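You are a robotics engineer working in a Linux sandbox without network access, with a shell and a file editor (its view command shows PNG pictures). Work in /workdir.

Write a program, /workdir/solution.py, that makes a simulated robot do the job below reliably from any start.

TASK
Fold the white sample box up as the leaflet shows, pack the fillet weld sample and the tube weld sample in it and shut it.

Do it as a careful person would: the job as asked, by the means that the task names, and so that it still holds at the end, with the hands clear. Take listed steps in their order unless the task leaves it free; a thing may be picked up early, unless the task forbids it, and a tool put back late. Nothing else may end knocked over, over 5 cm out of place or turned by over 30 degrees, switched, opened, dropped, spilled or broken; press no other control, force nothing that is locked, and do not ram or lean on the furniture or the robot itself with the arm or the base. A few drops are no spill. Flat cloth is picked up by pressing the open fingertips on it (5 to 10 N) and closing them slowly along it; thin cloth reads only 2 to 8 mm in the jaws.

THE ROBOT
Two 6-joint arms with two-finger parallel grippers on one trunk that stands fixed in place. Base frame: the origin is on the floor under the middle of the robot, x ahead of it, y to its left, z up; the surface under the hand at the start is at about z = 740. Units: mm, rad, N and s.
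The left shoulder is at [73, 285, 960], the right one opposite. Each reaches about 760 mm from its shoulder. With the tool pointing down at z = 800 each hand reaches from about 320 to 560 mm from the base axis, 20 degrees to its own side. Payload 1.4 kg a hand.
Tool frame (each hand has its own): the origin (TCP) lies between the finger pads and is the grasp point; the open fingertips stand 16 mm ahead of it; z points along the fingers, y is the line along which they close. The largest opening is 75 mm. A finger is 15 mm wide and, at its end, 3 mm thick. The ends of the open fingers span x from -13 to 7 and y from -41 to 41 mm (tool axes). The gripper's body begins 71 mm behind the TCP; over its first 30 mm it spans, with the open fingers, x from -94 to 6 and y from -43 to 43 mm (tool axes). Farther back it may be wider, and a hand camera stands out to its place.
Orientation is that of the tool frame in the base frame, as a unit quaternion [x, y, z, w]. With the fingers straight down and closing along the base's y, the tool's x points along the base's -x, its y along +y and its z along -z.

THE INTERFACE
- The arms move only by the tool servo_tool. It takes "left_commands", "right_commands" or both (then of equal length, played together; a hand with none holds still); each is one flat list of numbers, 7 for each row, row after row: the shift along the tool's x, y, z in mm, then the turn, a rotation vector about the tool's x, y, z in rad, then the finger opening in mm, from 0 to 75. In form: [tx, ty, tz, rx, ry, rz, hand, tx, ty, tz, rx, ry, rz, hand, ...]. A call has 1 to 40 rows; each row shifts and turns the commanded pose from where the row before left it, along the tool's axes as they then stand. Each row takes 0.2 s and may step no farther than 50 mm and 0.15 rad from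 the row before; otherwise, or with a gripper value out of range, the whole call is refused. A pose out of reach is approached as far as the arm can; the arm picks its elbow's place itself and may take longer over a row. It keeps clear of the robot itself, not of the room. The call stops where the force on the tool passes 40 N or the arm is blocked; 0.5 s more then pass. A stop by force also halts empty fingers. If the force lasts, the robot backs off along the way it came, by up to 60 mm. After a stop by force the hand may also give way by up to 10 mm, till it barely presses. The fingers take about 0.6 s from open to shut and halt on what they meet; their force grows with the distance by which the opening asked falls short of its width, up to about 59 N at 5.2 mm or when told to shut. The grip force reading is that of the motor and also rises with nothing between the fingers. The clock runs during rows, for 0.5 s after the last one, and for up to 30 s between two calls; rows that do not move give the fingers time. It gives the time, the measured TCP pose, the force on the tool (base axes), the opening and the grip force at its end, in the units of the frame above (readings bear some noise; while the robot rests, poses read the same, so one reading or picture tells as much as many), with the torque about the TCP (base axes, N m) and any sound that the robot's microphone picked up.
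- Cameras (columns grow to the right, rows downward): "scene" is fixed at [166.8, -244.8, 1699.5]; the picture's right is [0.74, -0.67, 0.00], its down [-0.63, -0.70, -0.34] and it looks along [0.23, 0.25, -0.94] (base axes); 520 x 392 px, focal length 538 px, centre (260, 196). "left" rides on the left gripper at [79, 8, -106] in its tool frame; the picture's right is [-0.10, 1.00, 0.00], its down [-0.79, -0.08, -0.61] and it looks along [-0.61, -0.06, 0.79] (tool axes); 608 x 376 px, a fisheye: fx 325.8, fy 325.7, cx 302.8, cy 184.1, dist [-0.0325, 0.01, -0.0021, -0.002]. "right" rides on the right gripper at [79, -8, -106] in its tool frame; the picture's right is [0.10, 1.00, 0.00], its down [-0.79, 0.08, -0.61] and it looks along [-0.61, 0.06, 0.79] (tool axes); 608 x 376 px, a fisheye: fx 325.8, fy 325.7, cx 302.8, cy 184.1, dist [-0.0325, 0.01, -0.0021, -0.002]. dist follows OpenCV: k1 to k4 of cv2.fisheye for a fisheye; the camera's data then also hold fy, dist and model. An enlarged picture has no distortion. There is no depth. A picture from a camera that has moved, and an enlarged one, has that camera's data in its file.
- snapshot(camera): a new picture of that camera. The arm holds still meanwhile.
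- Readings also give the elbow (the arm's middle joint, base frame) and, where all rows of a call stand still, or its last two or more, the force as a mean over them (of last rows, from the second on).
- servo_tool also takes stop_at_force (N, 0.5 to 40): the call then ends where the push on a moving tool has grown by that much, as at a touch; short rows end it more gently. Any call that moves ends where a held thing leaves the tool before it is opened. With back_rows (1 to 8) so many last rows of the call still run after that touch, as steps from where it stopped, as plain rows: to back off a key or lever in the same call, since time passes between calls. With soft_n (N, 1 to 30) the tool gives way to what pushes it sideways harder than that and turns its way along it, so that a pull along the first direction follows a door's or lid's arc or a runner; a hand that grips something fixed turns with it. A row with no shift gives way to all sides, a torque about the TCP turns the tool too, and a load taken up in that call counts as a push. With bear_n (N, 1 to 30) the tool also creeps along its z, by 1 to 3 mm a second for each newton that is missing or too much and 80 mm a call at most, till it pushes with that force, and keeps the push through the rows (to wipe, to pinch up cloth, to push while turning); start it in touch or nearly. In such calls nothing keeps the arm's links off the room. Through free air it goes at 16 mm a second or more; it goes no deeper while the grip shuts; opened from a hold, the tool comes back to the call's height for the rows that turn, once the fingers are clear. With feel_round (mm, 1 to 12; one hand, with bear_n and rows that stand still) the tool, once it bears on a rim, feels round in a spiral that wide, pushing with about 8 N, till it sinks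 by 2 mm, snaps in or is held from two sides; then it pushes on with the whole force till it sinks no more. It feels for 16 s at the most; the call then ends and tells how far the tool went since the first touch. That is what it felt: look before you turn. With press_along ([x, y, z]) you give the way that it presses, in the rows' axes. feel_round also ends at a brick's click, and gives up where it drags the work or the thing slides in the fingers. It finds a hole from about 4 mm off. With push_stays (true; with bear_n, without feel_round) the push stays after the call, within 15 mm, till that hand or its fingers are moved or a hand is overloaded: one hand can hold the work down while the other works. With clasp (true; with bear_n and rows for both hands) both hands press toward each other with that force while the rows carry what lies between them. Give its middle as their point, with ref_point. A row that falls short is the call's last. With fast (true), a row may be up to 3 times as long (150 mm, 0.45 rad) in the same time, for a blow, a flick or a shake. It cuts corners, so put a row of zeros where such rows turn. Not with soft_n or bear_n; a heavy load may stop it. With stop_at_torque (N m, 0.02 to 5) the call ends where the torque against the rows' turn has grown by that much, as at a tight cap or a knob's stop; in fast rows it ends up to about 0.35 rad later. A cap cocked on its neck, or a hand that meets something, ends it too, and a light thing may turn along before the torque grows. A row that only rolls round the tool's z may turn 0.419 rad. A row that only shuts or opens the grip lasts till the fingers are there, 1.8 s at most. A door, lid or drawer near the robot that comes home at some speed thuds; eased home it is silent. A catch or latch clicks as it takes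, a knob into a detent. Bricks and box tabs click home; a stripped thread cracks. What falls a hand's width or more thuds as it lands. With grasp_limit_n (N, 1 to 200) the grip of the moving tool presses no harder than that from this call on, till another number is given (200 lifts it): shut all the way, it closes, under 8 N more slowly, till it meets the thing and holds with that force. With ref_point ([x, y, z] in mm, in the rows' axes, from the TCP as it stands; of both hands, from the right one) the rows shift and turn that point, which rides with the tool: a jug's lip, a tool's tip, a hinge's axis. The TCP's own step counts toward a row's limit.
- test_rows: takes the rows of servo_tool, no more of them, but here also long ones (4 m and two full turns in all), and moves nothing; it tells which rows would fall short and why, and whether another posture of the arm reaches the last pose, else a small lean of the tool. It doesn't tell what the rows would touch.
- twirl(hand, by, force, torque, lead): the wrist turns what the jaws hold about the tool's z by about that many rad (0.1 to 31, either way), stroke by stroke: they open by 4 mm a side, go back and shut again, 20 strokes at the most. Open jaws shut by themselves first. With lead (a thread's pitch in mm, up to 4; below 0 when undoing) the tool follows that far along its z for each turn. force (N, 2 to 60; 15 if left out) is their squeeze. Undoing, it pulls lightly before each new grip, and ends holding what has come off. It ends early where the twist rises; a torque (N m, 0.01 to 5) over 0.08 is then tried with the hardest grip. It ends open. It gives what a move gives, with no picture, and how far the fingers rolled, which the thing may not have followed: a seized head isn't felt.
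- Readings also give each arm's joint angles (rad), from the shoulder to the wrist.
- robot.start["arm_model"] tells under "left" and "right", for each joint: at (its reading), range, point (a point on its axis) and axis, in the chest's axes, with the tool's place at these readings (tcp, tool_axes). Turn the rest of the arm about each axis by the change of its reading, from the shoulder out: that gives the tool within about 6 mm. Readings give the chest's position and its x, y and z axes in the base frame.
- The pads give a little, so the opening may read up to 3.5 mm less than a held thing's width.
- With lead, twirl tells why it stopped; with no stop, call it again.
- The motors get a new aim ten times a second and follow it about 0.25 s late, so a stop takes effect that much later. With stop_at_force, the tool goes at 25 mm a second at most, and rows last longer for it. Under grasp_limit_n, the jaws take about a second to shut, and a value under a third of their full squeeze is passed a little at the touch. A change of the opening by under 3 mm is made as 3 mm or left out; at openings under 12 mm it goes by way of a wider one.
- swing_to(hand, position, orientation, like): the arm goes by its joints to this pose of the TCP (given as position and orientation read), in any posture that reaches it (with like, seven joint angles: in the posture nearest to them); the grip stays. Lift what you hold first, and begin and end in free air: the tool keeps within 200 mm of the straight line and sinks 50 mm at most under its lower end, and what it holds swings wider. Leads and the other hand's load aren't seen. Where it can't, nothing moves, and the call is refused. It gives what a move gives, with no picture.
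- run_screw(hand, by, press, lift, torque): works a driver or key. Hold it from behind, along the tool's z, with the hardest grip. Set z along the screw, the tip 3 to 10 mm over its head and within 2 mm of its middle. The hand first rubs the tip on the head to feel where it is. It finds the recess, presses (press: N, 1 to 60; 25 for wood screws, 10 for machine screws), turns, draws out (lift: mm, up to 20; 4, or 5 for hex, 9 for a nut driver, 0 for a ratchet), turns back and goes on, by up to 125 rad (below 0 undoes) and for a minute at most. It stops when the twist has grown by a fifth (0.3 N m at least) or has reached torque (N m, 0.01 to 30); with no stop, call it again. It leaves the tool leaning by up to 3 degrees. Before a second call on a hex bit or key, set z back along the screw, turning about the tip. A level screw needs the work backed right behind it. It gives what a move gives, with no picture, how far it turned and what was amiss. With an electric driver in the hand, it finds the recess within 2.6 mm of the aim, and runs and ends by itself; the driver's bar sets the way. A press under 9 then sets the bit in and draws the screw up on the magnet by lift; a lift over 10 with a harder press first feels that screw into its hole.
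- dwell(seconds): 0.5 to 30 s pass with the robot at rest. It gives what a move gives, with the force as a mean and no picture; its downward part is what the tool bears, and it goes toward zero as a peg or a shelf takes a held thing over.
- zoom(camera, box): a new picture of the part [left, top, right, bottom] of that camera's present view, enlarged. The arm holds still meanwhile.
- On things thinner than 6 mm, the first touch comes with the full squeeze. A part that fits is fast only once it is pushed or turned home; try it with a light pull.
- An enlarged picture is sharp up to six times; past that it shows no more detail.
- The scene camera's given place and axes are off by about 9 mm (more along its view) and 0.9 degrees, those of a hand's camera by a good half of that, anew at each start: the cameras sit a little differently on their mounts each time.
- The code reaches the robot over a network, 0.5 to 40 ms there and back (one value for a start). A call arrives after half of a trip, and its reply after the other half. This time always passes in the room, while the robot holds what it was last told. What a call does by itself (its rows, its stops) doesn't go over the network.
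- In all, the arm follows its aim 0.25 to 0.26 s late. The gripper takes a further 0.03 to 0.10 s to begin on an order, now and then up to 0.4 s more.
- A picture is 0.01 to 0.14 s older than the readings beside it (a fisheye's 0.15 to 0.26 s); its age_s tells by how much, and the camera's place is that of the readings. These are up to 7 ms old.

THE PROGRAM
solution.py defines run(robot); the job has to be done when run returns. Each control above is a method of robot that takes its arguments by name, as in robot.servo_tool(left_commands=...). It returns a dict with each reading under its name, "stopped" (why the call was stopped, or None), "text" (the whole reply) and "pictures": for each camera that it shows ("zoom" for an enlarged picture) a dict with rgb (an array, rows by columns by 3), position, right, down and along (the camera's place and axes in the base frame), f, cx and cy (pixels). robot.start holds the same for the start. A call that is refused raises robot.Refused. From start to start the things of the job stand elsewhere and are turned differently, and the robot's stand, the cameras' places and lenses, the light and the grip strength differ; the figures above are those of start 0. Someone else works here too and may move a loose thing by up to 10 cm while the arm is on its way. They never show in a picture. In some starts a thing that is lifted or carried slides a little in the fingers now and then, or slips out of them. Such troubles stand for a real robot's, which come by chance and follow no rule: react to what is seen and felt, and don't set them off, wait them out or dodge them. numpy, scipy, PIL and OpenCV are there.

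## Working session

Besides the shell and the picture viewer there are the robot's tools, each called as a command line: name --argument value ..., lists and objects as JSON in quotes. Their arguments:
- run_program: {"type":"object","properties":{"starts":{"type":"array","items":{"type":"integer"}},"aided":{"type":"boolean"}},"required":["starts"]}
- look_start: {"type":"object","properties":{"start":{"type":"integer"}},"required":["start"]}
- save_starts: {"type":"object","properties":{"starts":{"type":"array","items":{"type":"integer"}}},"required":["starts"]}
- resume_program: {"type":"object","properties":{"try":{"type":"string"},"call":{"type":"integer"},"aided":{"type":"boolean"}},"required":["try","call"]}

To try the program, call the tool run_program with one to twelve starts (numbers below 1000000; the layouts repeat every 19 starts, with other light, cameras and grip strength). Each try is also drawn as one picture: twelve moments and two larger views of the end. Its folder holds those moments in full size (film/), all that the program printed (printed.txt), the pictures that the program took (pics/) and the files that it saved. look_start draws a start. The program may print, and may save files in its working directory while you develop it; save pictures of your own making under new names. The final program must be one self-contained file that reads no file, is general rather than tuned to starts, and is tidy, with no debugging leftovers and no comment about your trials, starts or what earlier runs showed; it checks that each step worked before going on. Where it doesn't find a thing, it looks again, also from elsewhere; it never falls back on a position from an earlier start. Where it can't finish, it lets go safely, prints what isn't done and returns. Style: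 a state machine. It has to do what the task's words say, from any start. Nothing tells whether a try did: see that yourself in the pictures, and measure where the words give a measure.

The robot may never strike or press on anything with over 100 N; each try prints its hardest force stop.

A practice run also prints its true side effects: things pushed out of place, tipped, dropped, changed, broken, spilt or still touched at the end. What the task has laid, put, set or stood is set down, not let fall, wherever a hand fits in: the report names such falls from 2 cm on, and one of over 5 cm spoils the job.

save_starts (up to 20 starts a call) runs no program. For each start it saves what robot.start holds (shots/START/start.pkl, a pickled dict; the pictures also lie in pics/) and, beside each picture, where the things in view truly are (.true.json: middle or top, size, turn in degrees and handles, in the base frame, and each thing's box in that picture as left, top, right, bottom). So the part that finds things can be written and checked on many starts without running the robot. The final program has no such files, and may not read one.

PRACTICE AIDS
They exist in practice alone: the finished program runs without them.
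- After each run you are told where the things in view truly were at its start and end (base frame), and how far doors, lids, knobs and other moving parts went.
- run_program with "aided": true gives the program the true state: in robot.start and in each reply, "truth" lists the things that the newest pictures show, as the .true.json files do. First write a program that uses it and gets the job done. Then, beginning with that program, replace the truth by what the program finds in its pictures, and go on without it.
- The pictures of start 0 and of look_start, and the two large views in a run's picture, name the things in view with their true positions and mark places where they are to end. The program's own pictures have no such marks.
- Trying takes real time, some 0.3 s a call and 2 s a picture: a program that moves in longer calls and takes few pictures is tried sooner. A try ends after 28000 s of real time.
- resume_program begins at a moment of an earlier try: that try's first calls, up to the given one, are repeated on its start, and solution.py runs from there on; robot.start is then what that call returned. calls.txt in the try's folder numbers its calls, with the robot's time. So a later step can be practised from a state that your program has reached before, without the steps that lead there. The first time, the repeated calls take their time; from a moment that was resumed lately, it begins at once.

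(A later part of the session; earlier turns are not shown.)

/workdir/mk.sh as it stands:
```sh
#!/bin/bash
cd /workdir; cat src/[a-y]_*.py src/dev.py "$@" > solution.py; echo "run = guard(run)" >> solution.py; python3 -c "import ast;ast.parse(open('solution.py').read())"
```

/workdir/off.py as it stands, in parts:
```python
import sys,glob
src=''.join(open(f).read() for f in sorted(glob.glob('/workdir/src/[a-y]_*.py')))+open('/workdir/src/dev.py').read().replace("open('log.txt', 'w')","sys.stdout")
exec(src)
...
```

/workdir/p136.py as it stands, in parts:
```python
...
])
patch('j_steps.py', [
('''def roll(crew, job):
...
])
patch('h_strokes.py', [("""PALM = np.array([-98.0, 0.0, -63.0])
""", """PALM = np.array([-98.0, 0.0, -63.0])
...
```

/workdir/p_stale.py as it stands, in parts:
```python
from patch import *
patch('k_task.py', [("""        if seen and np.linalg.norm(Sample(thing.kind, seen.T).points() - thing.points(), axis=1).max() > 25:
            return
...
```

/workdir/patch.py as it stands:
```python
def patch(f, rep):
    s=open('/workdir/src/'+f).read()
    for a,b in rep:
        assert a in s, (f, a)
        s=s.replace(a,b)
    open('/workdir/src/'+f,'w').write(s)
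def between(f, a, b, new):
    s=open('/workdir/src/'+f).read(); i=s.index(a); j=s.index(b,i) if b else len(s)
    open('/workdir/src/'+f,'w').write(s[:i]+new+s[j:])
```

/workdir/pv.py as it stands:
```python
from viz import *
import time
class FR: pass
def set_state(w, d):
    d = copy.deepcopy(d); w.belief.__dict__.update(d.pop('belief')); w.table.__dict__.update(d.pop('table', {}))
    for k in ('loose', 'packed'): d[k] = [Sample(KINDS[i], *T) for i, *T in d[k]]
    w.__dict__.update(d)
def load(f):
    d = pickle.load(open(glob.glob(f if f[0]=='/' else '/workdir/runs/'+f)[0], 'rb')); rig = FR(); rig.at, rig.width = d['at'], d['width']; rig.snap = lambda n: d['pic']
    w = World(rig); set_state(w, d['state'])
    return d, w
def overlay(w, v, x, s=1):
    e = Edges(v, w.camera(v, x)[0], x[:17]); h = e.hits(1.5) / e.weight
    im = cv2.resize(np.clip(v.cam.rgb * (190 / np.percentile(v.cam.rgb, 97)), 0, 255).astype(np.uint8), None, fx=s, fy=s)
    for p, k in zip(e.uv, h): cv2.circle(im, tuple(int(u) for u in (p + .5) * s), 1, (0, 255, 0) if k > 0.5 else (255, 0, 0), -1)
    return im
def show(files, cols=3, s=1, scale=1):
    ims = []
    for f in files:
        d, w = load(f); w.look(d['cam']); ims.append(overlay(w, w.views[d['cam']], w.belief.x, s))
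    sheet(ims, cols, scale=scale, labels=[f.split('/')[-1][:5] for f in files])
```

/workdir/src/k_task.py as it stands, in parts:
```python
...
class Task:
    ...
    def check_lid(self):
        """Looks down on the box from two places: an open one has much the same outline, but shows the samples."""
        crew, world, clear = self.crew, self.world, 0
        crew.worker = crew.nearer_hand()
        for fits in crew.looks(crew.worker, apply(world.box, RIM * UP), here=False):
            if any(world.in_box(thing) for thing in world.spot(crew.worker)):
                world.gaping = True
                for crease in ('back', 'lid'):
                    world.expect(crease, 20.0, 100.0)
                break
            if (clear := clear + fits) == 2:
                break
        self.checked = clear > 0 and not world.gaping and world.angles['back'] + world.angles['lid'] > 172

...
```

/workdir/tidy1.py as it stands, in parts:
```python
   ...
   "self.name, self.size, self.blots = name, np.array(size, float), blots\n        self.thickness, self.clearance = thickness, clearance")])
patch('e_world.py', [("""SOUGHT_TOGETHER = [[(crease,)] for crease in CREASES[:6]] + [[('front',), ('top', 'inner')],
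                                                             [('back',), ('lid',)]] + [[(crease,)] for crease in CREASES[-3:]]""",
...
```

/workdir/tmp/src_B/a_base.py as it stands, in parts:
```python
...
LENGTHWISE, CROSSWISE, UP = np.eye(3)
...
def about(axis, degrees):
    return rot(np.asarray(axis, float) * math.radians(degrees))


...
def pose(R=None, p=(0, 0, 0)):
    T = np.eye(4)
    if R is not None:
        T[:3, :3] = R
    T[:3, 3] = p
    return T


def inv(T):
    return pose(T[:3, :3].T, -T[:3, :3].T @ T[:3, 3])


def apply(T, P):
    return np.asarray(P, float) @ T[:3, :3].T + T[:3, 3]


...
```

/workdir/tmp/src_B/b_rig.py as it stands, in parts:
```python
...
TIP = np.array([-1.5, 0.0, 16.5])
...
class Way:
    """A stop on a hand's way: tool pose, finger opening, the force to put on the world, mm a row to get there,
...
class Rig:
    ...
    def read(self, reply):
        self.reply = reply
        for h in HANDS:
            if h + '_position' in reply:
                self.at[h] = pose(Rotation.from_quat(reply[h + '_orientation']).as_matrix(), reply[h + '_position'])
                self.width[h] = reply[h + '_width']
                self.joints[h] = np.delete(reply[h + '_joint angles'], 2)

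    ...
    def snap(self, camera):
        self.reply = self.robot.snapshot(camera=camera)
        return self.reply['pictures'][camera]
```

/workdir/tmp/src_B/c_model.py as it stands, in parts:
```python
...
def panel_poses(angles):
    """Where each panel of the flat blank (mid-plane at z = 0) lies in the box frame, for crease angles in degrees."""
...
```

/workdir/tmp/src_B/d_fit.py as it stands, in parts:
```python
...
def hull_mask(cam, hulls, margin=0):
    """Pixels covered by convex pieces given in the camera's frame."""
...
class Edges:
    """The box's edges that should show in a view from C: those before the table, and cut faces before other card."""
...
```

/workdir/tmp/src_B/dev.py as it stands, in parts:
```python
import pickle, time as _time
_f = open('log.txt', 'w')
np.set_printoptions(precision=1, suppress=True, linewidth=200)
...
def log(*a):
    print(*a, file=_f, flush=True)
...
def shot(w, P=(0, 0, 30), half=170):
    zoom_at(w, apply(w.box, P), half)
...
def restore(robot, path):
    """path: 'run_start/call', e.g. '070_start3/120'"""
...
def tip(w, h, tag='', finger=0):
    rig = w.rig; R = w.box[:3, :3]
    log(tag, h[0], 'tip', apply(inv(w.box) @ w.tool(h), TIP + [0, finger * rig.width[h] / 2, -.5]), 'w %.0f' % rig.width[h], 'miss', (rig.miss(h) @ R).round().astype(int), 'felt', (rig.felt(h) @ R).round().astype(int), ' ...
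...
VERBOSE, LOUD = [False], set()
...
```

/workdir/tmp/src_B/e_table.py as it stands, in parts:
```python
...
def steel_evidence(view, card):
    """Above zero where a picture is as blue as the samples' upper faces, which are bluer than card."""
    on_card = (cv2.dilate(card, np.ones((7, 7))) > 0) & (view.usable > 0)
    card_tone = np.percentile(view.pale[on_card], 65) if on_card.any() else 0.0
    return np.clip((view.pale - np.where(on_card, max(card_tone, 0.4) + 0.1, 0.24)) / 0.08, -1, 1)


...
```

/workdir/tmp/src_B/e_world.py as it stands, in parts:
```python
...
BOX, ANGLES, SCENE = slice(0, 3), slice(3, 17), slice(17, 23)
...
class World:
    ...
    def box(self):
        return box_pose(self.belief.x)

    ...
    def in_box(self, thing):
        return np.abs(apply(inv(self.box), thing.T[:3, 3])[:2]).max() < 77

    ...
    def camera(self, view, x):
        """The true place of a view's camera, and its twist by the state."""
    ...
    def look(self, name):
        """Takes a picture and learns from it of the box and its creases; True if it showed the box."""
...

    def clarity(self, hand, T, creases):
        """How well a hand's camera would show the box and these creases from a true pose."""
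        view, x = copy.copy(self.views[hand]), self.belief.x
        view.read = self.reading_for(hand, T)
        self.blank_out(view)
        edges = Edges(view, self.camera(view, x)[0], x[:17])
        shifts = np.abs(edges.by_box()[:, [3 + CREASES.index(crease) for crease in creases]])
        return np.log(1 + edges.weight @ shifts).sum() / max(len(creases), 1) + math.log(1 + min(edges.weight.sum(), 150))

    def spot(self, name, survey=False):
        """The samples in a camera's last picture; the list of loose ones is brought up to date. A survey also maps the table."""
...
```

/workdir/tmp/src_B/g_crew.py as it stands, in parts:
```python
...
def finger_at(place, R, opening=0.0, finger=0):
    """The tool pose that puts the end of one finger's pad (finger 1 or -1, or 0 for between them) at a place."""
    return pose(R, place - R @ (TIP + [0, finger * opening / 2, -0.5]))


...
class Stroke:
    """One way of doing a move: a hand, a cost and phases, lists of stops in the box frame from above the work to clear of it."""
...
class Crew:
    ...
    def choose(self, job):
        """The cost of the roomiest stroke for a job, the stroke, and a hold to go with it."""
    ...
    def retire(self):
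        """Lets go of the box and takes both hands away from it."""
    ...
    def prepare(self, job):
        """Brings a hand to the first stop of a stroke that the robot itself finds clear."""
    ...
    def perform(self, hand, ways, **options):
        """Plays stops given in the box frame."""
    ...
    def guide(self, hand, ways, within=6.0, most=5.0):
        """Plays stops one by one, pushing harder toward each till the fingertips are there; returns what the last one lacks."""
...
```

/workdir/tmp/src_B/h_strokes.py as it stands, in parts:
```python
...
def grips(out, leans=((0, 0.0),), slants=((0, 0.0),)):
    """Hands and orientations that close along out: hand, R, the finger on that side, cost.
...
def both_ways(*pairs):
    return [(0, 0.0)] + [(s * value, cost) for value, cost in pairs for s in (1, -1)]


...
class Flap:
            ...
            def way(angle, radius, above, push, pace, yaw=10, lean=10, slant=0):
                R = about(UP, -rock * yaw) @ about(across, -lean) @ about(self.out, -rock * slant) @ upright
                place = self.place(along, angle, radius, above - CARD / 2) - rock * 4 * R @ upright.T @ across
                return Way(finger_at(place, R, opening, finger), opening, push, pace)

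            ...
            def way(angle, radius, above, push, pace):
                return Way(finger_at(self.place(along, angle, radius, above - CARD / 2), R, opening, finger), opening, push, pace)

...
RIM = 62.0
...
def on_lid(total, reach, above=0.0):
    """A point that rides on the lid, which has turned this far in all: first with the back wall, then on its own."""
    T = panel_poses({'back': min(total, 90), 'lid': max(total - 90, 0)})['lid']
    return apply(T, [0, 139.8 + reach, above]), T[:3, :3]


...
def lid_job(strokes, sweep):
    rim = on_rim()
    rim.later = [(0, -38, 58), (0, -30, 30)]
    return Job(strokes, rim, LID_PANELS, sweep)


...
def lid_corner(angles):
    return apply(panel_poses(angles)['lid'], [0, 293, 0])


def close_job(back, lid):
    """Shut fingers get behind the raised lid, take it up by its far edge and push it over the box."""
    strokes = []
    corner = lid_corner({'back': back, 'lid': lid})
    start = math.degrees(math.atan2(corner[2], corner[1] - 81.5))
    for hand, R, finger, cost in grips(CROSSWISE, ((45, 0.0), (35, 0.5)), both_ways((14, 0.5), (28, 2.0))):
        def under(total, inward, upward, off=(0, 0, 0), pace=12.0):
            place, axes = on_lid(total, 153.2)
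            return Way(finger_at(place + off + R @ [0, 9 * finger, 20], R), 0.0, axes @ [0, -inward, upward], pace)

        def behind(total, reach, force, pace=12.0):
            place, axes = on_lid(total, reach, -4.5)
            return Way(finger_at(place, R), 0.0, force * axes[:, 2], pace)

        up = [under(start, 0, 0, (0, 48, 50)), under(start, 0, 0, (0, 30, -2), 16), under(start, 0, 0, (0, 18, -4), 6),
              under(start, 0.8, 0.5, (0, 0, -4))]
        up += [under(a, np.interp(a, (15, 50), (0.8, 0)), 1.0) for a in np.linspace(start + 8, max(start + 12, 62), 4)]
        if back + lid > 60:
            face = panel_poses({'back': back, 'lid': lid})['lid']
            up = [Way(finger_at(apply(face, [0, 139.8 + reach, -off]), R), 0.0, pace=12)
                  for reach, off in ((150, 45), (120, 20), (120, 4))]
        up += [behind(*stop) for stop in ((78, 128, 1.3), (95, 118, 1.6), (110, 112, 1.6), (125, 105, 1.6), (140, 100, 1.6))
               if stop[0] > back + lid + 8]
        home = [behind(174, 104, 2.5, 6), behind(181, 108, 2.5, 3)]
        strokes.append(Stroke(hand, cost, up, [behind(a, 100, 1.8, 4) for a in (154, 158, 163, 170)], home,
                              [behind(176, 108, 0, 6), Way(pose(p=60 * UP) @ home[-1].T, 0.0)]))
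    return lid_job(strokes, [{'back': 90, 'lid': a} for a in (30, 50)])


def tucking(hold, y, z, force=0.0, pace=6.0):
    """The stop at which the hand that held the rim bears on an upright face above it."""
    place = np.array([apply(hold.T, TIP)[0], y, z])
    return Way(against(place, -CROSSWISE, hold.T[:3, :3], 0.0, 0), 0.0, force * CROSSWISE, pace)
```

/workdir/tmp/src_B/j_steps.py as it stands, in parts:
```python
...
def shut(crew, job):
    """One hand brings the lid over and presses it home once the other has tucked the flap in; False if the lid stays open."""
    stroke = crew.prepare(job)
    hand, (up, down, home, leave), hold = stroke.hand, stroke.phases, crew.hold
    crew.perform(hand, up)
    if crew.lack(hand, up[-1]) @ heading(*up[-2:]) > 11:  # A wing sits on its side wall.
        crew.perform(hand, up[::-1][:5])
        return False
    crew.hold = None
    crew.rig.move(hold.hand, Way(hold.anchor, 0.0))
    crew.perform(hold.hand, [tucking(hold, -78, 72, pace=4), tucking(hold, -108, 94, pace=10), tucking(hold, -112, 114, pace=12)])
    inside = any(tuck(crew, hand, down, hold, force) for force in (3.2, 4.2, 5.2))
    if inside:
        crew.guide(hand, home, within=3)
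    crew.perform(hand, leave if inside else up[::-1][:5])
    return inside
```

View /workdir/tmp/a.png

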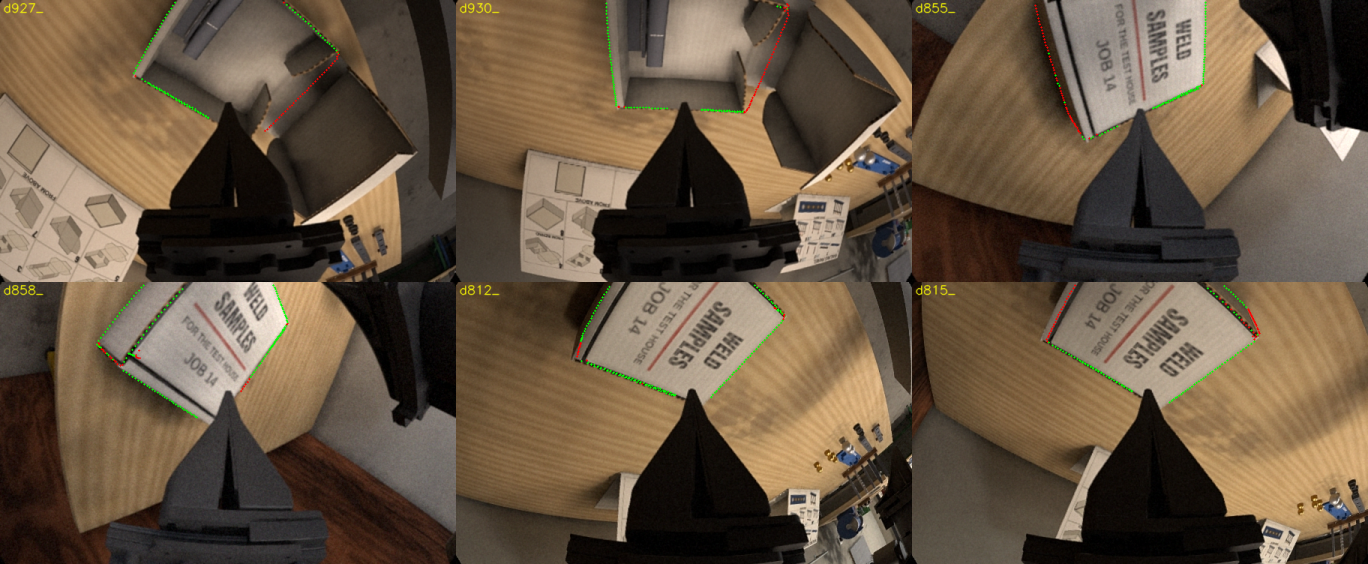

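```bash
cd /workdir && cat > t79.py <<'EOF'
from pv import *
from multiprocessing import Pool
files = [l.strip() for l in open('tmp/checks.txt')]
opens = []
for d in sorted(glob.glob('runs/15[2]_start*')) + sorted(glob.glob('runs/148_start*')):
    L = open(d + '/log.txt').read()
    m = re.search(r'STATE \d+ t\d+ cpu\d+ check_front\n((?:.*\n){1,6})', L)
    if m: opens += [glob.glob('%s/d%03d_*.pkl' % (d, int(n)))[0] for n in re.findall(r'look (\d+) [lr]', m.group(1))[:2]]
def one(f):
    d, w = load('/workdir/' + f); name = d['cam']; w.look(name); v = w.views[name]
    C = w.camera(v, w.belief.x)[0]
    top = apply(inv(C) @ w.box, [(x, y, RIM) for x in (-60, 60) for y in (-60, 60)])
    m = (hull_mask(v.cam, [top], 0) > 0) & (v.usable > 0)
    red, green, blue = np.log(cv2.GaussianBlur(v.cam.rgb.astype(np.float32), (0, 0), 1.0) + 6).transpose(2, 0, 1)
    r = 0.38 * (blue - red) - (green - red)
    base = np.median(r[m]) if m.any() else 0
    return f, m.sum(), base, [np.mean((r - base > t)[m & (v.light > -1.2)]) * 100 for t in (0.08, 0.12, 0.16)]
with Pool(8) as p:
    for label, fs in (('shut', files), ('open', opens)):
        R = p.map(one, fs); R.sort(key=lambda r: r[3][1])
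        print(label, len(R))
        for r in (R[:10] + R[-2:] if label == 'shut' else R[-6:]): print('  ', r[0], r[1], '%.2f' % r[2], ['%.2f' % u for u in r[3]])
EOF
grep -n -A14 '^def hull_mask' src/*.py | cut -d: -f2- | cut -c1-140; nproc; python3 t79.py
```

```text
102:def hull_mask(cam, hulls, margin=0):
src/d_fit.py-103-    """Pixels covered by convex pieces given in the camera's frame."""
:-1], np.uint8)

src/d_fit.py-106-        i, j = np.triu_indices(len(P), 1)
src/d_fit.py-107-        dense = np.concatenate([P[i] + s * (P[j] - P[i]) for s in (0, 0.25, 0.5, 0.75, 1)])
, 2] > 5]

src/d_fit.py-110-            uv = np.clip(cam.pixels(dense), -4000, 4000)
src/d_fit.py-111-            cv2.fillConvexPoly(mask, cv2.convexHull(np.round(uv).astype(np.int32)), 1)
src/d_fit.py-112-    return cv2.dilate(mask, np.ones((2 * margin + 1,) * 2, np.uint8)) > 0
src/d_fit.py-113-
src/d_fit.py-114-

src/d_fit.py-116-    uv = np.asarray(uv, np.float32)
2
shut 92
   runs/152_start112/d927_left.pkl 20757 0.02 ['0.00', '0.00', '0.00']
   runs/152_start112/d930_left.pkl 19594 0.02 ['0.00', '0.00', '0.00']
   runs/152_start120/d652_right.pkl 13683 0.00 ['2.84', '0.43', '0.00']
   runs/136_start82/d665_right.pkl 12141 0.02 ['2.85', '0.58', '0.00']
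   runs/152_start115/d701_right.pkl 17331 0.01 ['3.28', '1.58', '0.13']
   runs/152_start115/d698_right.pkl 19860 0.01 ['3.14', '2.06', '0.78']
   runs/148_start101/d748_right.pkl 21988 0.00 ['3.02', '2.17', '1.35']
   runs/148_start101/d751_right.pkl 20415 0.00 ['3.24', '2.17', '0.95']
   runs/148_start97/d608_right.pkl 19887 0.01 ['3.42', '2.19', '0.61']
   runs/136_start85/d821_right.pkl 20122 -0.02 ['3.17', '2.19', '1.17']
   runs/135_start72/d815_right.pkl 20272 0.01 ['3.71', '2.77', '1.92']
   runs/148_start95/d626_right.pkl 21189 0.01 ['3.92', '2.98', '2.09']
open 44
   runs/148_start97/d382_right.pkl 16153 0.01 ['0.00', '0.00', '0.00']
   runs/148_start97/d385_right.pkl 9832 0.01 ['0.00', '0.00', '0.00']
   runs/148_start98/d447_right.pkl 11246 0.01 ['0.00', '0.00', '0.00']
   runs/148_start98/d450_right.pkl 7339 0.01 ['0.00', '0.00', '0.00']
   runs/148_start99/d377_right.pkl 11352 -0.01 ['0.00', '0.00', '0.00']
   runs/148_start99/d380_right.pkl 11739 -0.01 ['0.00', '0.00', '0.00']
```

```bash
cd /workdir && python3 - <<'EOF'
s=open('t79.py').read()
s=s.replace("for x in (-60, 60) for y in (-60, 60)","for x in (-66, 66) for y in (-66, 66)")
s=s.replace("""    return f, m.sum(), base, [np.mean((r - base > t)[m & (v.light > -1.2)]) * 100 for t in (0.08, 0.12, 0.16)]""",
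"""    st = steel_evidence(v, Edges(v, C, w.belief.x[:17]).card)
    return f, m.sum(), base, [np.mean((r - base > 0.08)[m]) * 100, np.mean((st > 0)[m]) * 100, np.mean((cv2.erode(st, np.ones((5,5))) > 0)[m]) * 100]""")
s=s.replace("(R[:10] + R[-2:] if label == 'shut' else R[-6:])","(R[:1] + R[-10:] if label == 'shut' else R[-3:])")
open('t79.py','w').write(s)
EOF
python3 t79.py
```

```text
shut 92
   runs/133_start71/d855_right.pkl 21465 0.02 ['3.00', '0.00', '0.00']
   runs/152_start118/d636_right.pkl 22387 -0.01 ['2.95', '0.00', '0.00']
   runs/152_start119/d677_right.pkl 23698 -0.00 ['3.05', '0.00', '0.00']
   runs/152_start119/d680_right.pkl 25157 -0.00 ['2.82', '0.00', '0.00']
   runs/152_start120/d649_right.pkl 22163 0.00 ['2.82', '0.00', '0.00']
   runs/152_start120/d652_right.pkl 16274 0.00 ['2.38', '0.00', '0.00']
   runs/152_start122/d733_right.pkl 23769 -0.01 ['2.96', '0.00', '0.00']
   runs/152_start122/d736_right.pkl 24751 -0.01 ['2.86', '0.00', '0.00']
   runs/136_start82/d662_right.pkl 20469 -0.00 ['2.83', '0.03', '0.00']
   runs/152_start112/d927_left.pkl 23918 0.02 ['0.00', '11.42', '7.10']
   runs/152_start112/d930_left.pkl 23240 0.02 ['0.00', '13.56', '8.67']
open 44
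   runs/148_start99/d377_right.pkl 13716 -0.01 ['0.00', '0.00', '0.00']
   runs/148_start99/d380_right.pkl 14259 -0.01 ['0.00', '0.00', '0.00']
   runs/152_start117/d406_right.pkl 9903 0.01 ['0.00', '0.07', '0.00']
```

```bash
cd /workdir && cat > p_lid.py <<'EOF'
from patch import *
between('h_strokes.py', 'def close_job(back, lid):', 'def tucking(', '''def close_job(back, lid):
    """Shut fingers get behind the raised lid, take it up by its far edge and push it over the box.

    Once the lid is steep they lie flatter and push near its crease, so that the back wall is up before the wings reach it."""
    strokes, angles = [], {'back': back, 'lid': lid}
    corner, face = lid_corner(angles), panel_poses(angles)['lid']
    start = math.degrees(math.atan2(corner[2], corner[1] - 81.5))
    for (hand, upright, finger, cost), (lean, lean_cost) in itertools.product(
            grips(CROSSWISE, slants=both_ways((14, 0.5), (28, 2.0))), ((45, 0.0), (35, 0.5))):
        def turn(total):
            return about(LENGTHWISE, -np.interp(total, (20, 50, 70, 110), (lean, 62, 62, lean))) @ upright

        def under(total, inward, upward, off=(0, 0, 0), pace=12.0):
            (place, axes), R = on_lid(total, 153.2), turn(total)
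            return Way(finger_at(place + off + R @ [0, 9 * finger, 20], R), 0.0, axes @ [0, -inward, upward], pace)

        def behind(total, reach, force, pace=12.0):
            place, axes = on_lid(total, reach, -4.5)
            return Way(finger_at(place, turn(total)), 0.0, force * axes[:, 2], pace)

        if back + lid > 60:
            up = [Way(finger_at(apply(face, [0, 139.8 + reach, -off]), turn(60)), 0.0, pace=12)
                  for reach, off in ((150, 45), (70, 20), (50, 4))]
        else:
            up = [under(start, 0, 0, (0, 48, 50)), under(start, 0, 0, (0, 30, -2), 16), under(start, 0, 0, (0, 18, -4), 6),
                  under(start, 0.8, 0.5, (0, 0, -4))]
            up += [under(a, np.interp(a, (15, 50), (0.8, 0)), 1.0) for a in np.linspace(start + 8, max(start + 12, 54), 4)]
        over = [behind(*stop) for stop in ((53, 90, 1.2), (52, 56, 1.8), (63, 52, 2.3), (76, 54, 2.3), (90, 62, 2.3),
                                           (108, 84, 2.0), (125, 100, 1.6), (140, 100, 1.6))]
        up += [way for way in over[:-1] if apply(way.T, TIP)[1] < apply(up[-1].T, TIP)[1] - 8] + over[-1:]
        home = [behind(174, 104, 2.5, 6), behind(181, 108, 2.5, 3)]
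        strokes.append(Stroke(hand, cost + lean_cost, up, [behind(a, 100, 1.8, 4) for a in (154, 158, 163, 170)], home,
                              [behind(176, 108, 0, 6), Way(pose(p=60 * UP) @ home[-1].T, 0.0)]))
    return lid_job(strokes, [{'back': 90, 'lid': a} for a in (30, 50)])


''')
patch('e_world.py', [('''    def clarity(self, hand, T, creases):''', '''    def shows_steel(self, name):
        """Whether a camera's last picture shows a sample where the lid should be."""
        view, x = self.views[name], self.belief.x
        C, corners = self.camera(view, x)[0], list(itertools.product((-66, 66), (-66, 66), (RIM,)))
        lid = hull_mask(view.cam, [apply(inv(C) @ self.box, corners)]) & (view.usable > 0)
        return np.sum(steel_evidence(view, Edges(view, C, x[:17]).card)[lid] > 0) > 0.02 * lid.sum()

    def clarity(self, hand, T, creases):''')])
patch('k_task.py', [("if any(world.in_box(thing) for thing in world.spot(crew.worker)):", "if world.shows_steel(crew.worker):")])
EOF
python3 p_lid.py
cat > t80.py <<'EOF'
import sys,glob,re
from multiprocessing import Pool
src=''.join(open(f).read() for f in sorted(glob.glob('/workdir/src/[a-y]_*.py')))+open('/workdir/src/dev.py').read().replace("open('log.txt', 'w')","sys.stdout")
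exec(src)
old=open('/workdir/tmp/src_B/h_strokes.py').read(); exec(old[old.index('def close_job'):old.index('def tucking')].replace('def close_job','def close_old'))
class Fake:
    start={}; Refused=Exception
def one(key):
    task,c,w,rig=restore(Fake(),key); a=w.angles
    out=[]
    for f in (close_old, close_job):
        cost,s,h=c.choose(f(a['back'],a['lid'])); out.append('%5.1f %s'%(cost, s and (s.hand[0],(s.ways[0].T[:3,2]*10).round().astype(int).tolist())))
    return '%-18s %-20s'%(key,(w.belief.x[BOX]*[1,1,57.3]).round().astype(int))+' | '.join(out)
keys=[]
for d in sorted(glob.glob('runs/152_start*')+glob.glob('runs/148_start*')+glob.glob('runs/136_start*')):
    m=re.search(r'STATE (\d+) \S+ \S+ shut_lid',open(d+'/log.txt').read())
    if m: keys.append(d[5:]+'/'+m.group(1))
with Pool(2) as p:
    for r in p.imap(one,keys): print(r,flush=True)
EOF
time python3 t80.py
```

```text
136_start82/621    [ 427 -176    0]     10.3 ('l', [0, -7, -7]) |  10.3 ('l', [0, -7, -7])
136_start83/667    [ 374 -127   -1]      9.6 ('l', [0, -7, -7]) |   9.7 ('l', [0, -7, -7])
136_start84/617    [ 397 -155    0]      8.4 ('l', [0, -7, -7]) |   8.4 ('l', [0, -7, -7])
136_start85/788    [ 387 -152    1]      2.1 ('l', [0, -7, -7]) |   2.1 ('l', [0, -7, -7])
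136_start86/595    [ 431 -112    8]      2.1 ('l', [0, -7, -7]) |   2.1 ('l', [0, -7, -7])
136_start87/572    [ 380 -122   -1]      2.1 ('l', [0, -7, -7]) |   2.1 ('l', [0, -7, -7])
136_start88/594    [ 392 -147    1]      2.1 ('l', [0, -7, -7]) |   2.1 ('l', [0, -7, -7])
136_start89/635    [ 396 -134    1]     10.7 ('l', [0, -7, -7]) |  10.7 ('l', [0, -7, -7])
136_start90/728    [483 -84  25]        16.9 ('l', [2, -6, -8]) |  16.9 ('l', [2, -6, -8])
136_start91/610    [ 429 -109    9]      2.1 ('l', [0, -7, -7]) |   2.1 ('l', [0, -7, -7])
148_start100/565   [ 399 -152    1]      2.1 ('l', [0, -7, -7]) |   2.1 ('l', [0, -7, -7])
148_start101/712   [ 428 -145   14]     11.3 ('l', [0, -7, -7]) |  11.4 ('l', [0, -7, -7])
148_start92/725    [ 398 -137    1]      2.1 ('l', [0, -7, -7]) |   2.1 ('l', [0, -7, -7])
148_start93/577    [ 393 -127    1]      2.1 ('l', [0, -7, -7]) |   2.1 ('l', [0, -7, -7])
148_start94/679    [ 391 -167    0]      8.1 ('l', [0, -7, -7]) |   8.1 ('l', [0, -7, -7])
148_start95/595    [ 445 -107   15]      2.6 ('l', [2, -7, -7]) |   2.6 ('l', [2, -7, -7])
148_start96/615    [ 408 -144   -1]      2.9 ('l', [0, -7, -7]) |   2.9 ('l', [0, -7, -7])
148_start97/577    [ 425 -147    2]      2.1 ('l', [0, -7, -7]) |   2.1 ('l', [0, -7, -7])
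148_start98/635    [ 425 -146    0]     10.6 ('l', [0, -7, -7]) |  10.6 ('l', [0, -7, -7])
148_start99/582    [ 381 -155   -2]     13.9 ('l', [0, -7, -7]) |  13.9 ('l', [0, -7, -7])
152_start103/676   [ 440 -183    1]     10.0 ('l', [2, -7, -7]) |  10.0 ('l', [2, -7, -7])
152_start112/633   [ 393 -133   -1]      2.1 ('l', [0, -7, -7]) |   2.1 ('l', [0, -7, -7])
152_start113/619   [ 390 -185    1]      2.1 ('l', [0, -7, -7]) |   2.1 ('l', [0, -7, -7])
152_start114/686   [ 475 -207   26]     11.4 ('l', [0, -7, -7]) |  11.4 ('l', [0, -7, -7])
152_start115/665   [ 395 -176    1]      2.4 ('l', [0, -7, -7]) |   2.4 ('l', [0, -7, -7])
152_start116/605   [ 392 -138    1]      2.1 ('l', [0, -7, -7]) |   2.1 ('l', [0, -7, -7])
152_start117/606   [ 389 -137    0]     10.7 ('l', [0, -7, -7]) |  10.7 ('l', [0, -7, -7])
152_start118/592   [ 378 -157    0]     15.0 ('l', [0, -7, -7]) |  15.0 ('l', [0, -7, -7])
152_start119/643   [ 397 -143    1]      2.1 ('l', [0, -7, -7]) |   2.1 ('l', [0, -7, -7])
152_start120/610   [ 429 -180    0]     10.3 ('l', [2, -7, -7]) |  10.3 ('l', [2, -7, -7])
152_start122/701   [ 393 -157    1]      2.1 ('l', [0, -7, -7]) |   2.1 ('l', [0, -7, -7])
real	0m12.326s
user	0m22.151s
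sys	0m0.931s
```

```bash
cd /workdir && cat > p_lid2.py <<'EOF'
from patch import *
patch('h_strokes.py', [("""        strokes.append(Stroke(hand, cost + lean_cost, up, [behind(a, 100, 1.8, 4) for a in (154, 158, 163, 170)], home,
                              [behind(176, 108, 0, 6), Way(pose(p=60 * UP) @ home[-1].T, 0.0)]))
""", """        leave = [behind(176, 108, 0, 6), Way(pose(p=60 * UP) @ home[-1].T, 0.0)]
        retreat = [behind(*stop, 1.2) for stop in ((140, 100), (125, 105), (110, 112), (95, 118), (78, 128))]
        strokes.append(Stroke(hand, cost + lean_cost, up, [behind(a, 100, 1.8, 4) for a in (154, 158, 163, 170)], home, leave,
                              retreat))
"""), ("        if back + lid > 60:\n", "        if back + lid > 50:\n")])
patch('j_steps.py', [("(up, down, home, leave), hold", "(up, down, home, leave, retreat), hold"),
   ("crew.perform(hand, up[::-1][:5])", "crew.perform(hand, retreat)"), ("leave if inside else up[::-1][:5])", "leave if inside else retreat)")])
EOF
python3 p_lid2.py
cat > exp43.py <<'EOF'


def run(robot):
    global tuck
    task, c, w, rig = restore(robot, '152_start112/633')
    rig.read(robot.start); LOUD.add('shut_lid')
    real, left = tuck, [3]
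    def tuck(crew, hand, down, hold, force):
        left[0] -= 1
        if left[0] == 2: crew.guide(hand, down[:1], within=4)
        return real(crew, hand, down, hold, force) if left[0] < 0 else False
    why = task.run()
    c.retire()
    log('END t%d cpu%d' % (rig.robot.t, _time.process_time()), why, angles(rig.reply, True))
EOF
./mk.sh exp43.py
```

```text
(no output)
```

resume_program --try "runs/152_start112" --call 633 --aided true

```text
start 112: the program ran to its end; ended at 1474 s after 181 calls; force stops 0; side effects: none; picture: runs/156_start112/film.png
truly, at the start (base frame, mm): white sample box middle [407.0, 29.0, 741.0], turned -34.0 degrees; fillet weld sample middle [578.0, -155.0, 749.0], turned 5.0 degrees; white sample box inside top [408.0, 31.0, 743.0], turned -34.0 degrees; tube weld sample middle [533.0, -257.0, 751.0], turned -30.0 degrees; white sample box inner wall middle [309.0, -116.0, 741.0], turned to -0.0 degrees (shut 90.0, open 0.0); white sample box wall top middle [327.0, -89.0, 741.0], turned to -0.0 degrees (shut 90.0, open 0.0); white sample box right front ear middle [434.0, -119.0, 741.0], turned to -0.0 degrees (shut 90.0, open 0.0); large ball finial middle [446.0, 520.0, 766.0], turned -90.0 degrees; white sample box front wall middle [345.0, -63.0, 741.0], turned to -0.0 degrees (shut 90.0, open 0.0); large ball finial middle [446.0, 590.0, 766.0], turned -90.0 degrees; white sample box left front ear middle [259.0, -1.0, 741.0], turned to -0.0 degrees (shut 90.0, open 0.0); white sample box left lid wing middle [451.0, 264.0, 741.0], turned to 0.0 degrees (shut 90.0, open 0.0); small ball finial middle [516.0, 520.0, 760.0], turned -90.0 degrees; white sample box right side middle [495.0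, -30.0, 741.0], turned to -0.0 degrees (shut 90.0, open 0.0); white sample box left back ear middle [379.0, 178.0, 741.0], turned to 0.0 degrees (shut 90.0, open 0.0); small ball finial middle [516.0, 590.0, 760.0], turned -90.0 degrees
truly, at the end (base frame, mm): white sample box back wall middle [391.0, 139.0, 771.0], turned to 87.9 degrees (shut 90.0, open 0.0); white sample box left lid wing middle [293.0, 97.0, 775.0], turned to 88.3 degrees (shut 90.0, open 0.0); white sample box left side middle [288.0, 95.0, 771.0], turned to 89.6 degrees (shut 90.0, open 0.0); white sample box lid middle [361.0, 70.0, 798.0], turned to 93.5 degrees (shut 90.0, open 0.0); large ball finial middle [446.0, 520.0, 766.0], turned -90.0 degrees; small ball finial middle [516.0, 520.0, 760.0], turned -90.0 degrees; large ball finial middle [446.0, 590.0, 766.0], turned -90.0 degrees; white sample box wall top middle [326.0, -8.0, 800.0], turned to 87.5 degrees (shut 90.0, open 0.0); white sample box right side middle [428.0, 33.0, 771.0], turned to 90.5 degrees (shut 90.0, open 0.0); white sample box front wall middle [325.0, -11.0, 771.0], turned to 89.5 degrees (shut 90.0, open 0.0); white sample box lid flap middle [330.0, -1.0, 771.0], turned to 86.3 degrees (shut 90.0, open 0.0); white sample box inner wall middle [328.0, -5.0, 771.0], turned to 91.8 degrees (shut 90.0, open 0.0); small ball finial middle [516.0, 590.0, 760.0], turned -90.0 degrees; small ball finial middle [581.0, 555.0, 760.0], turned -90.0 degrees
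truly, parts that move: white sample box inner wall turns from 90 (shut) to 0 (open) degrees: -0 at the start, -0 to 93.2 on the way, 91.8 at the end; white sample box wall top turns from 90 (shut) to 0 (open) degrees: -0 at the start, -0 to 89 on the way, 87.5 at the end; white sample box right front ear turns from 90 (shut) to 0 (open) degrees: -0 at the start, -0 to -0 on the way, -0 at the end; white sample box front wall turns from 90 (shut) to 0 (open) degrees: -0 at the start, -0 to 90.4 on the way, 89.5 at the end; white sample box left front ear turns from 90 (shut) to 0 (open) degrees: -0 at the start, -0 to 90.2 on the way, 89.6 at the end; white sample box left lid wing turns from 90 (shut) to 0 (open) degrees: 0 at the start, 0 to 90.1 on the way, 88.3 at the end; white sample box right side turns from 90 (shut) to 0 (open) degrees: -0 at the start, -0 to 91.3 on the way, 90.5 at the end; white sample box left back ear turns from 90 (shut) to 0 (open) degrees: 0 at the start, 0 to 97.6 on the way, 89.6 at the end
```

```bash
cd /workdir; cat runs/156*/log.txt | grep -v '  look' | sed 's/felt \[[^]]*\]//' | cut -c1-170 | head -70
```

```text
STATE 633 t0 cpu0 shut_lid
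 job 637 l z[ 0 -7 -7] x[-10   0   0] hold [  0 -78] z[ 0  5 -8] 
   . l tip [ -0.7   4.3 116.2] w 0 miss [ 1  4 11]  | S+=91 S-=89 be-=92 fe-=90 F=90 T=88 I=91 B=90 L=55 w+=91 w-=90 fl=78 box=391,-134,741,-2,0
   . r tip [   1.5 -116.9  115.8] w 0 miss [-2 -2 -2]  | F=90
   . l tip [-1.1 -7.1 94.4] w 0 miss [ 1  1 13]  | be+=92 L=71
   . l tip [  2.2 -16.3 105.6] w 0 miss [-2 10  2]  | L=67 box=391,-135,741,-2,0
   . l tip [  3.  -17.4 108.1] w 0 miss [-3 11  0]  | L=66
   . l tip [  0.6 117.5 175.9] w 0 miss [-1  7  7]  | B=53 L=38
  = L=35 | est S+=91 S-=90 be+=93 be-=93 fe+=90 fe-=90 F=89 T=84 I=94 B=47 L=37 w+=91 w-=90 fl=78
  =  | est 
STATE 652 t1164 cpu3 spread side+
 SHUNT [375.   0. -15.]
  -> B=46 box=371,-13,741,-15,0
 SHUNT [388.8  30.2 -22. ]
  -> box=384,21,741,-22,0
 job 679 r z[ 4  3 -9] x[ 1 -9 -3] hold [  0 -78] z[ 4  6 -7] 
STATE 680 t1220 cpu12 spread side-
 SHUNT [403.1  68.1 -30.1]
  -> T=87 I=92 B=44 L=33 box=399,55,741,-30,0
 SHUNT [372.7  78.1 -29.6]
  -> box=377,62,741,-30,0
 SHUNT [349.4  85.9 -21.6]
  -> T=88 I=91 B=43 box=355,75,741,-24,0
 job 732 l z[-4  3 -9] x[-1 -9 -3] hold [ 25 -78] z[-4  6 -7] margin 7
STATE 733 t1346 cpu37 shut_lid
 job 742 l z[ 5 -8 -4] x[-9 -4 -2] hold [ 25 -78] z[-4  6 -7] 
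   . l tip [ -4.2   2.7 117.2] w 0 miss [ 4  5 10]  | F=90 B=4 L=24 box=354,75,741,-23,0
   . r tip [  26.3 -115.9  111.8] w 0 miss [-1  0  2]  | F=90
   . l tip [-4.1 -7.9 94.7] w 0 miss [ 4  2 13]  | 
   . l tip [  2.3 -11.7 102.1] w 0 miss [-2  5  6]  | 
   . l tip [  4.  -11.1 103.4] w 0 miss [-4  5  4]  | 
   . r tip [ 29.3 -54.4  96.5] w 0 miss [ -4 -10  -6]  | 
   & l tip [ -3.5 -10.7  90.4] w 0 miss [ 3  1 11]  | 
   & r tip [ 28.2 -55.   84.5] w 0 miss [-3 -9 -5]  | 
   & l tip [ -5.9 -13.8  79.8] w 0 miss [ 6  1 13]  | 
   & r tip [ 30.1 -56.8  76.9] w 0 miss [-5 -9 -6]  | 
   & l tip [ -5.7 -16.9  67.9] w 0 miss [ 6  1 13]  | 
   & r tip [ 28.  -62.6  74.8] w 0 miss [ -3 -10  -5]  | 
   . r tip [  27.7 -115.3  112.9] w 0 miss [-3 -1  1]  | 
   . l tip [ -8.2 -21.   59. ] w 0 miss [ 8  0 16]  | 
   . l tip [  2.7 -24.5  69. ] w 0 miss [-3  3  6]  | 
   . l tip [  3.7 -24.4  69.4] w 0 miss [-4  3  6]  | 
   . l tip [  8.4 -28.3  64.9] w 0 miss [-8  2 -2]  | 
   . l tip [  0.8 -29.   58. ] w 0 miss [-1  2  4]  | 
   . l tip [  0.7 -28.8  58. ] w 0 miss [-1  2  4]  | 
   . l tip [  0.5 -27.9 121. ] w 0 miss [-1  1  1]  | 
  =  | est B=4 L=24 w+=88
  =  | est fl=80
STATE 770 t1406 cpu41 shut_lid
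 job 781 l z[ 5 -5 -7] x[-9 -3 -4] hold [  0 -78] z[ 0  5 -8] 
   . l tip [  9.2   5.3 132.8] w 0 miss [-9  2 -5]  | be-=95 B=73 L=54 box=344,32,741,-25,0
   . r tip [   0.7 -113.8  113.5] w 0 miss [-1 -1  1]  | be-=93 B=83 L=56 w-=88 box=356,57,741,-24,0
   . l tip [ -0.4  -8.9 101.1] w 0 miss [0 3 6]  | be-=92 B=87 L=70
   . l tip [  0.8  -9.3 101.1] w 0 miss [-1  3  6]  | 
   . l tip [  3.1 -10.7 102.9] w 0 miss [-3  4  5]  | B=88 L=68
   . r tip [  1.4 -59.4  92.1] w 0 miss [-2 -4 -2]  | be+=90 be-=89 B=86 L=71 fl=134 box=357,60,741,-24,0
   & l tip [  2.8 -11.8  96.9] w 0 miss [-3  2  4]  | L=75 fl=130 box=358,63,741,-24,0
   & r tip [  1.5 -60.9  80.1] w 0 miss [-1 -3 -1]  | 
   & l tip [  2.7 -14.2  89.2] w 0 miss [-3  1  4]  | B=87 L=79 fl=124 box=358,64,741,-24,0
   & r tip [  1.3 -64.6  67.9] w 0 miss [-1 -1  2]  | 
   & l tip [  2.6 -16.4  81.2] w 0 miss [-3  0  0]  | L=84 fl=120
   & r tip [ -0.4 -71.2  64.4] w 0 miss [ 0 -1  5]  | 
   . r tip [   0.1 -113.5  115.5] w 0 miss [ 0 -1 -1]  | L=88 fl=91
   . l tip [ -1.2 -20.1  65.1] w 0 miss [ 1 -1 10]  | be-=92 B=90 L=92 fl=89
   . l tip [ -0.4 -22.1  67.1] w 0 miss [0 1 8]  | B=89
   . l tip [  1.8 -23.7  69.2] w 0 miss [-2  2  6]  | B=88
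   . l tip [  9.9 -28.7  67. ] w 0 miss [-10   2  -4]  | be-=90 L=92 fl=88
   . l tip [  5.4 -29.7  62.8] w 0 miss [-5  3  0]  | L=94 fl=86
   . l tip [  5.3 -29.6  62.6] w 0 miss [-5  3  0]  | 
   . l tip [ -0.4 -28.7 116.1] w 0 miss [0 2 6]  | 
```

```bash
cd /workdir && sed -n '/job 732/,/STATE 770/p' runs/156*/log.txt | grep -v '   & ' | sed 's/felt \[[^]]*\]//' | cut -c1-170 | head -12; sed -n '/STATE 770/,/job 781/p' runs/156*/log.txt | cut -c1-150; ls runs/156*/d7[2-8]*; cat > t78.py <<'EOF'
from pv import *
import sys
show(sorted(sum([glob.glob('/workdir/runs/156*/d%s_*.pkl' % n) for n in sys.argv[1:]], [])), 3, 1, 0.75)
EOF
```

```text
 job 732 l z[-4  3 -9] x[-1 -9 -3] hold [ 25 -78] z[-4  6 -7] margin 7
STATE 733 t1346 cpu37 shut_lid
  look 736 l FAIL err [2 3 0] T-3 B+17 L+4 fl-17 
  look 739 l 0.47/168 err [2 3 0] T-3 B+13 L+3 
 job 742 l z[ 5 -8 -4] x[-9 -4 -2] hold [ 25 -78] z[-4  6 -7] 
   . l tip [ -4.2   2.7 117.2] w 0 miss [ 4  5 10]  | F=90 B=4 L=24 box=354,75,741,-23,0
   . r tip [  26.3 -115.9  111.8] w 0 miss [-1  0  2]  | F=90
   . l tip [-4.1 -7.9 94.7] w 0 miss [ 4  2 13]  | 
   . l tip [  2.3 -11.7 102.1] w 0 miss [-2  5  6]  | 
   . l tip [  4.  -11.1 103.4] w 0 miss [-4  5  4]  | 
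   . r tip [ 29.3 -54.4  96.5] w 0 miss [ -4 -10  -6]  | 
   . r tip [  27.7 -115.3  112.9] w 0 miss [-3 -1  1]  | 
STATE 770 t1406 cpu41 shut_lid
  look 775 r 0.67/202 err [2 2 1] T-3 
  look 780 l 0.63/119 err [2 3 0] T-4 
 job 781 l z[ 5 -5 -7] x[-9 -3 -4] hold [  0 -78] z[ 0  5 -8] 
runs/156_start112/d721_left.pkl
runs/156_start112/d726_right.pkl
runs/156_start112/d731_left.pkl
runs/156_start112/d736_left.pkl
runs/156_start112/d739_left.pkl
runs/156_start112/d765_scene.pkl
runs/156_start112/d766_left.pkl
runs/156_start112/d767_left.pkl
runs/156_start112/d770_left.pkl
runs/156_start112/d775_right.pkl
runs/156_start112/d780_left.pkl
```

```bash
cd /workdir && cat > t81.py <<'EOF'
from pv import *
for f in sorted(glob.glob('/workdir/runs/156*/d7[2-9]*.pkl')):
    d = pickle.load(open(f, 'rb')); th = d['truth']; b = th.get('white sample box')
    print(f[-16:], b and (b['centre'], b['yaw'], b['tilt']), {k: th[k]['now'] for k in ('back wall', 'lid') if k in th}, d['state']['belief']['x'][:3] * [1, 1, 57.3], {k: th[k]['centre'] for k in th if 'weld' in k})
EOF
python3 t81.py; grep -n '!!\|??' runs/156*/log.txt | cut -c1-250; ls runs/156*/film | head -20; tail -50 runs/156*/calls.txt | head -30 | cut -c1-150
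```

```text
12/d721_left.pkl ([355.0, 75.0, 741.0], -24.0, 0) {'back wall': 42.6, 'lid': 32.8} [356.   81.5 -22.2] {'fillet weld sample': [331.0, 53.0, 752.0], 'tube weld sample': [362.0, 110.0, 754.0]}
2/d726_right.pkl ([355.0, 75.0, 741.0], -24.0, 0) {'lid': 32.8} [357.1  75.8 -23.2] {'fillet weld sample': [331.0, 53.0, 752.0], 'tube weld sample': [362.0, 110.0, 754.0]}
12/d731_left.pkl ([355.0, 75.0, 741.0], -24.0, 0) {'back wall': 42.6, 'lid': 32.8} [355.8  77.4 -23.1] {'fillet weld sample': [331.0, 53.0, 752.0], 'tube weld sample': [362.0, 111.0, 754.0]}
12/d736_left.pkl ([354.0, 75.0, 741.0], -23.0, 0) {'back wall': 29.7, 'lid': 31.5} [356.4  78.2 -23.3] {'fillet weld sample': [331.0, 53.0, 752.0], 'tube weld sample': [360.0, 111.0, 754.0]}
12/d739_left.pkl ([354.0, 75.0, 741.0], -23.0, 0) {'back wall': 34.1, 'lid': 32.3} [356.4  78.2 -23.3] {'fillet weld sample': [331.0, 53.0, 752.0], 'tube weld sample': [360.0, 111.0, 754.0]}
2/d765_scene.pkl ([354.0, 75.0, 741.0], -23.0, 0) {'back wall': 3.8, 'lid': 24.0} [355.7  77.6 -22.9] {'fillet weld sample': [331.0, 53.0, 752.0], 'tube weld sample': [360.0, 111.0, 754.0]}
12/d766_left.pkl ([354.0, 75.0, 741.0], -23.0, 0) {'back wall': 3.8, 'lid': 24.0} [355.8  76.7 -22.2] {'fillet weld sample': [331.0, 53.0, 752.0], 'tube weld sample': [360.0, 111.0, 754.0]}
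12/d767_left.pkl ([354.0, 75.0, 741.0], -23.0, 0) {'back wall': 3.8, 'lid': 24.0} [356.1  76.7 -22.2] {'fillet weld sample': [331.0, 53.0, 752.0], 'tube weld sample': [360.0, 111.0, 754.0]}
12/d770_left.pkl ([354.0, 75.0, 741.0], -23.0, 0) {'back wall': 3.8, 'lid': 24.0} [355.8  76.3 -22.2] {'fillet weld sample': [331.0, 53.0, 752.0], 'tube weld sample': [360.0, 111.0, 754.0]}
2/d775_right.pkl ([354.0, 75.0, 741.0], -23.0, 0) {'back wall': 3.8, 'lid': 24.0} [355.3  76.  -22.4] {'fillet weld sample': [331.0, 53.0, 752.0], 'tube weld sample': [360.0, 111.0, 754.0]}
12/d780_left.pkl ([354.0, 75.0, 741.0], -23.0, 0) {'lid': 24.0} [355.7  77.4 -22.4] {'fillet weld sample': [331.0, 53.0, 752.0], 'tube weld sample': [360.0, 111.0, 754.0]}
00_1131s.png
01_1165s.png
02_1165s.png
03_1229s.png
04_1300s.png
05_1300s.png
06_1370s.png
07_1370s.png
08_1404s.png
09_1463s.png
10_1463s.png
11_1474s.png
765 1403.7 s snapshot
766 1404.4 s snapshot
767 1404.5 s snapshot
768 1405.0 s test_rows
769 1406.7 s servo_tool
770 1406.7 s snapshot
771 1407.3 s test_rows
772 1409.0 s servo_tool
773 1409.0 s test_rows
774 1411.9 s servo_tool
775 1412.0 s snapshot
776 1414.4 s servo_tool
777 1416.2 s servo_tool
778 1416.2 s test_rows
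779 1418.7 s servo_tool
780 1418.7 s snapshot
781 1419.2 s test_rows
782 1427.8 s servo_tool
783 1429.7 s servo_tool
784 1431.6 s servo_tool
785 1435.0 s servo_tool
786 1437.1 s servo_tool
787 1438.0 s servo_tool
788 1438.9 s servo_tool
789 1442.3 s servo_tool
790 1443.6 s servo_tool
791 1444.9 s servo_tool
792 1446.5 s servo_tool
793 1449.4 s servo_tool
794 1450.5 s servo_tool
```

```bash
cd /workdir && sed -n '/job 781/,$p' runs/156*/log.txt | head -4 | cut -c1-170; cat > exp44.py <<'EOF'


def run(robot):
    task, c, w, rig = restore(robot, '156_start112/770')
    rig.read(robot.start)
    stroke = c.prepare(close_job(w.angles['back'], w.angles['lid']))
    hand = stroke.hand
    up = stroke.phases[0]
    tip(w, 'right', 'hold')
    c.perform(hand, up[:6]); rig.snap('scene'); tip(w, hand); tip(w, 'right', '     hold')
    for way in up[6:]:
        c.perform(hand, [way]); rig.snap('scene'); tip(w, hand); tip(w, 'right', '     hold')
    shot(w)
EOF
./mk.sh exp44.py
```

```text
 job 781 l z[ 5 -5 -7] x[-9 -3 -4] hold [  0 -78] z[ 0  5 -8] 
   . l tip [  9.2   5.3 132.8] w 0 miss [-9  2 -5] felt [-1  0 -1] | be-=95 B=73 L=54 box=344,32,741,-25,0
   . r tip [   0.7 -113.8  113.5] w 0 miss [-1 -1  1] felt [ 0 -1  1] | be-=93 B=83 L=56 w-=88 box=356,57,741,-24,0
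   . l tip [ -0.4  -8.9 101.1] w 0 miss [0 3 6] felt [-1  2  2] | be-=92 B=87 L=70
```

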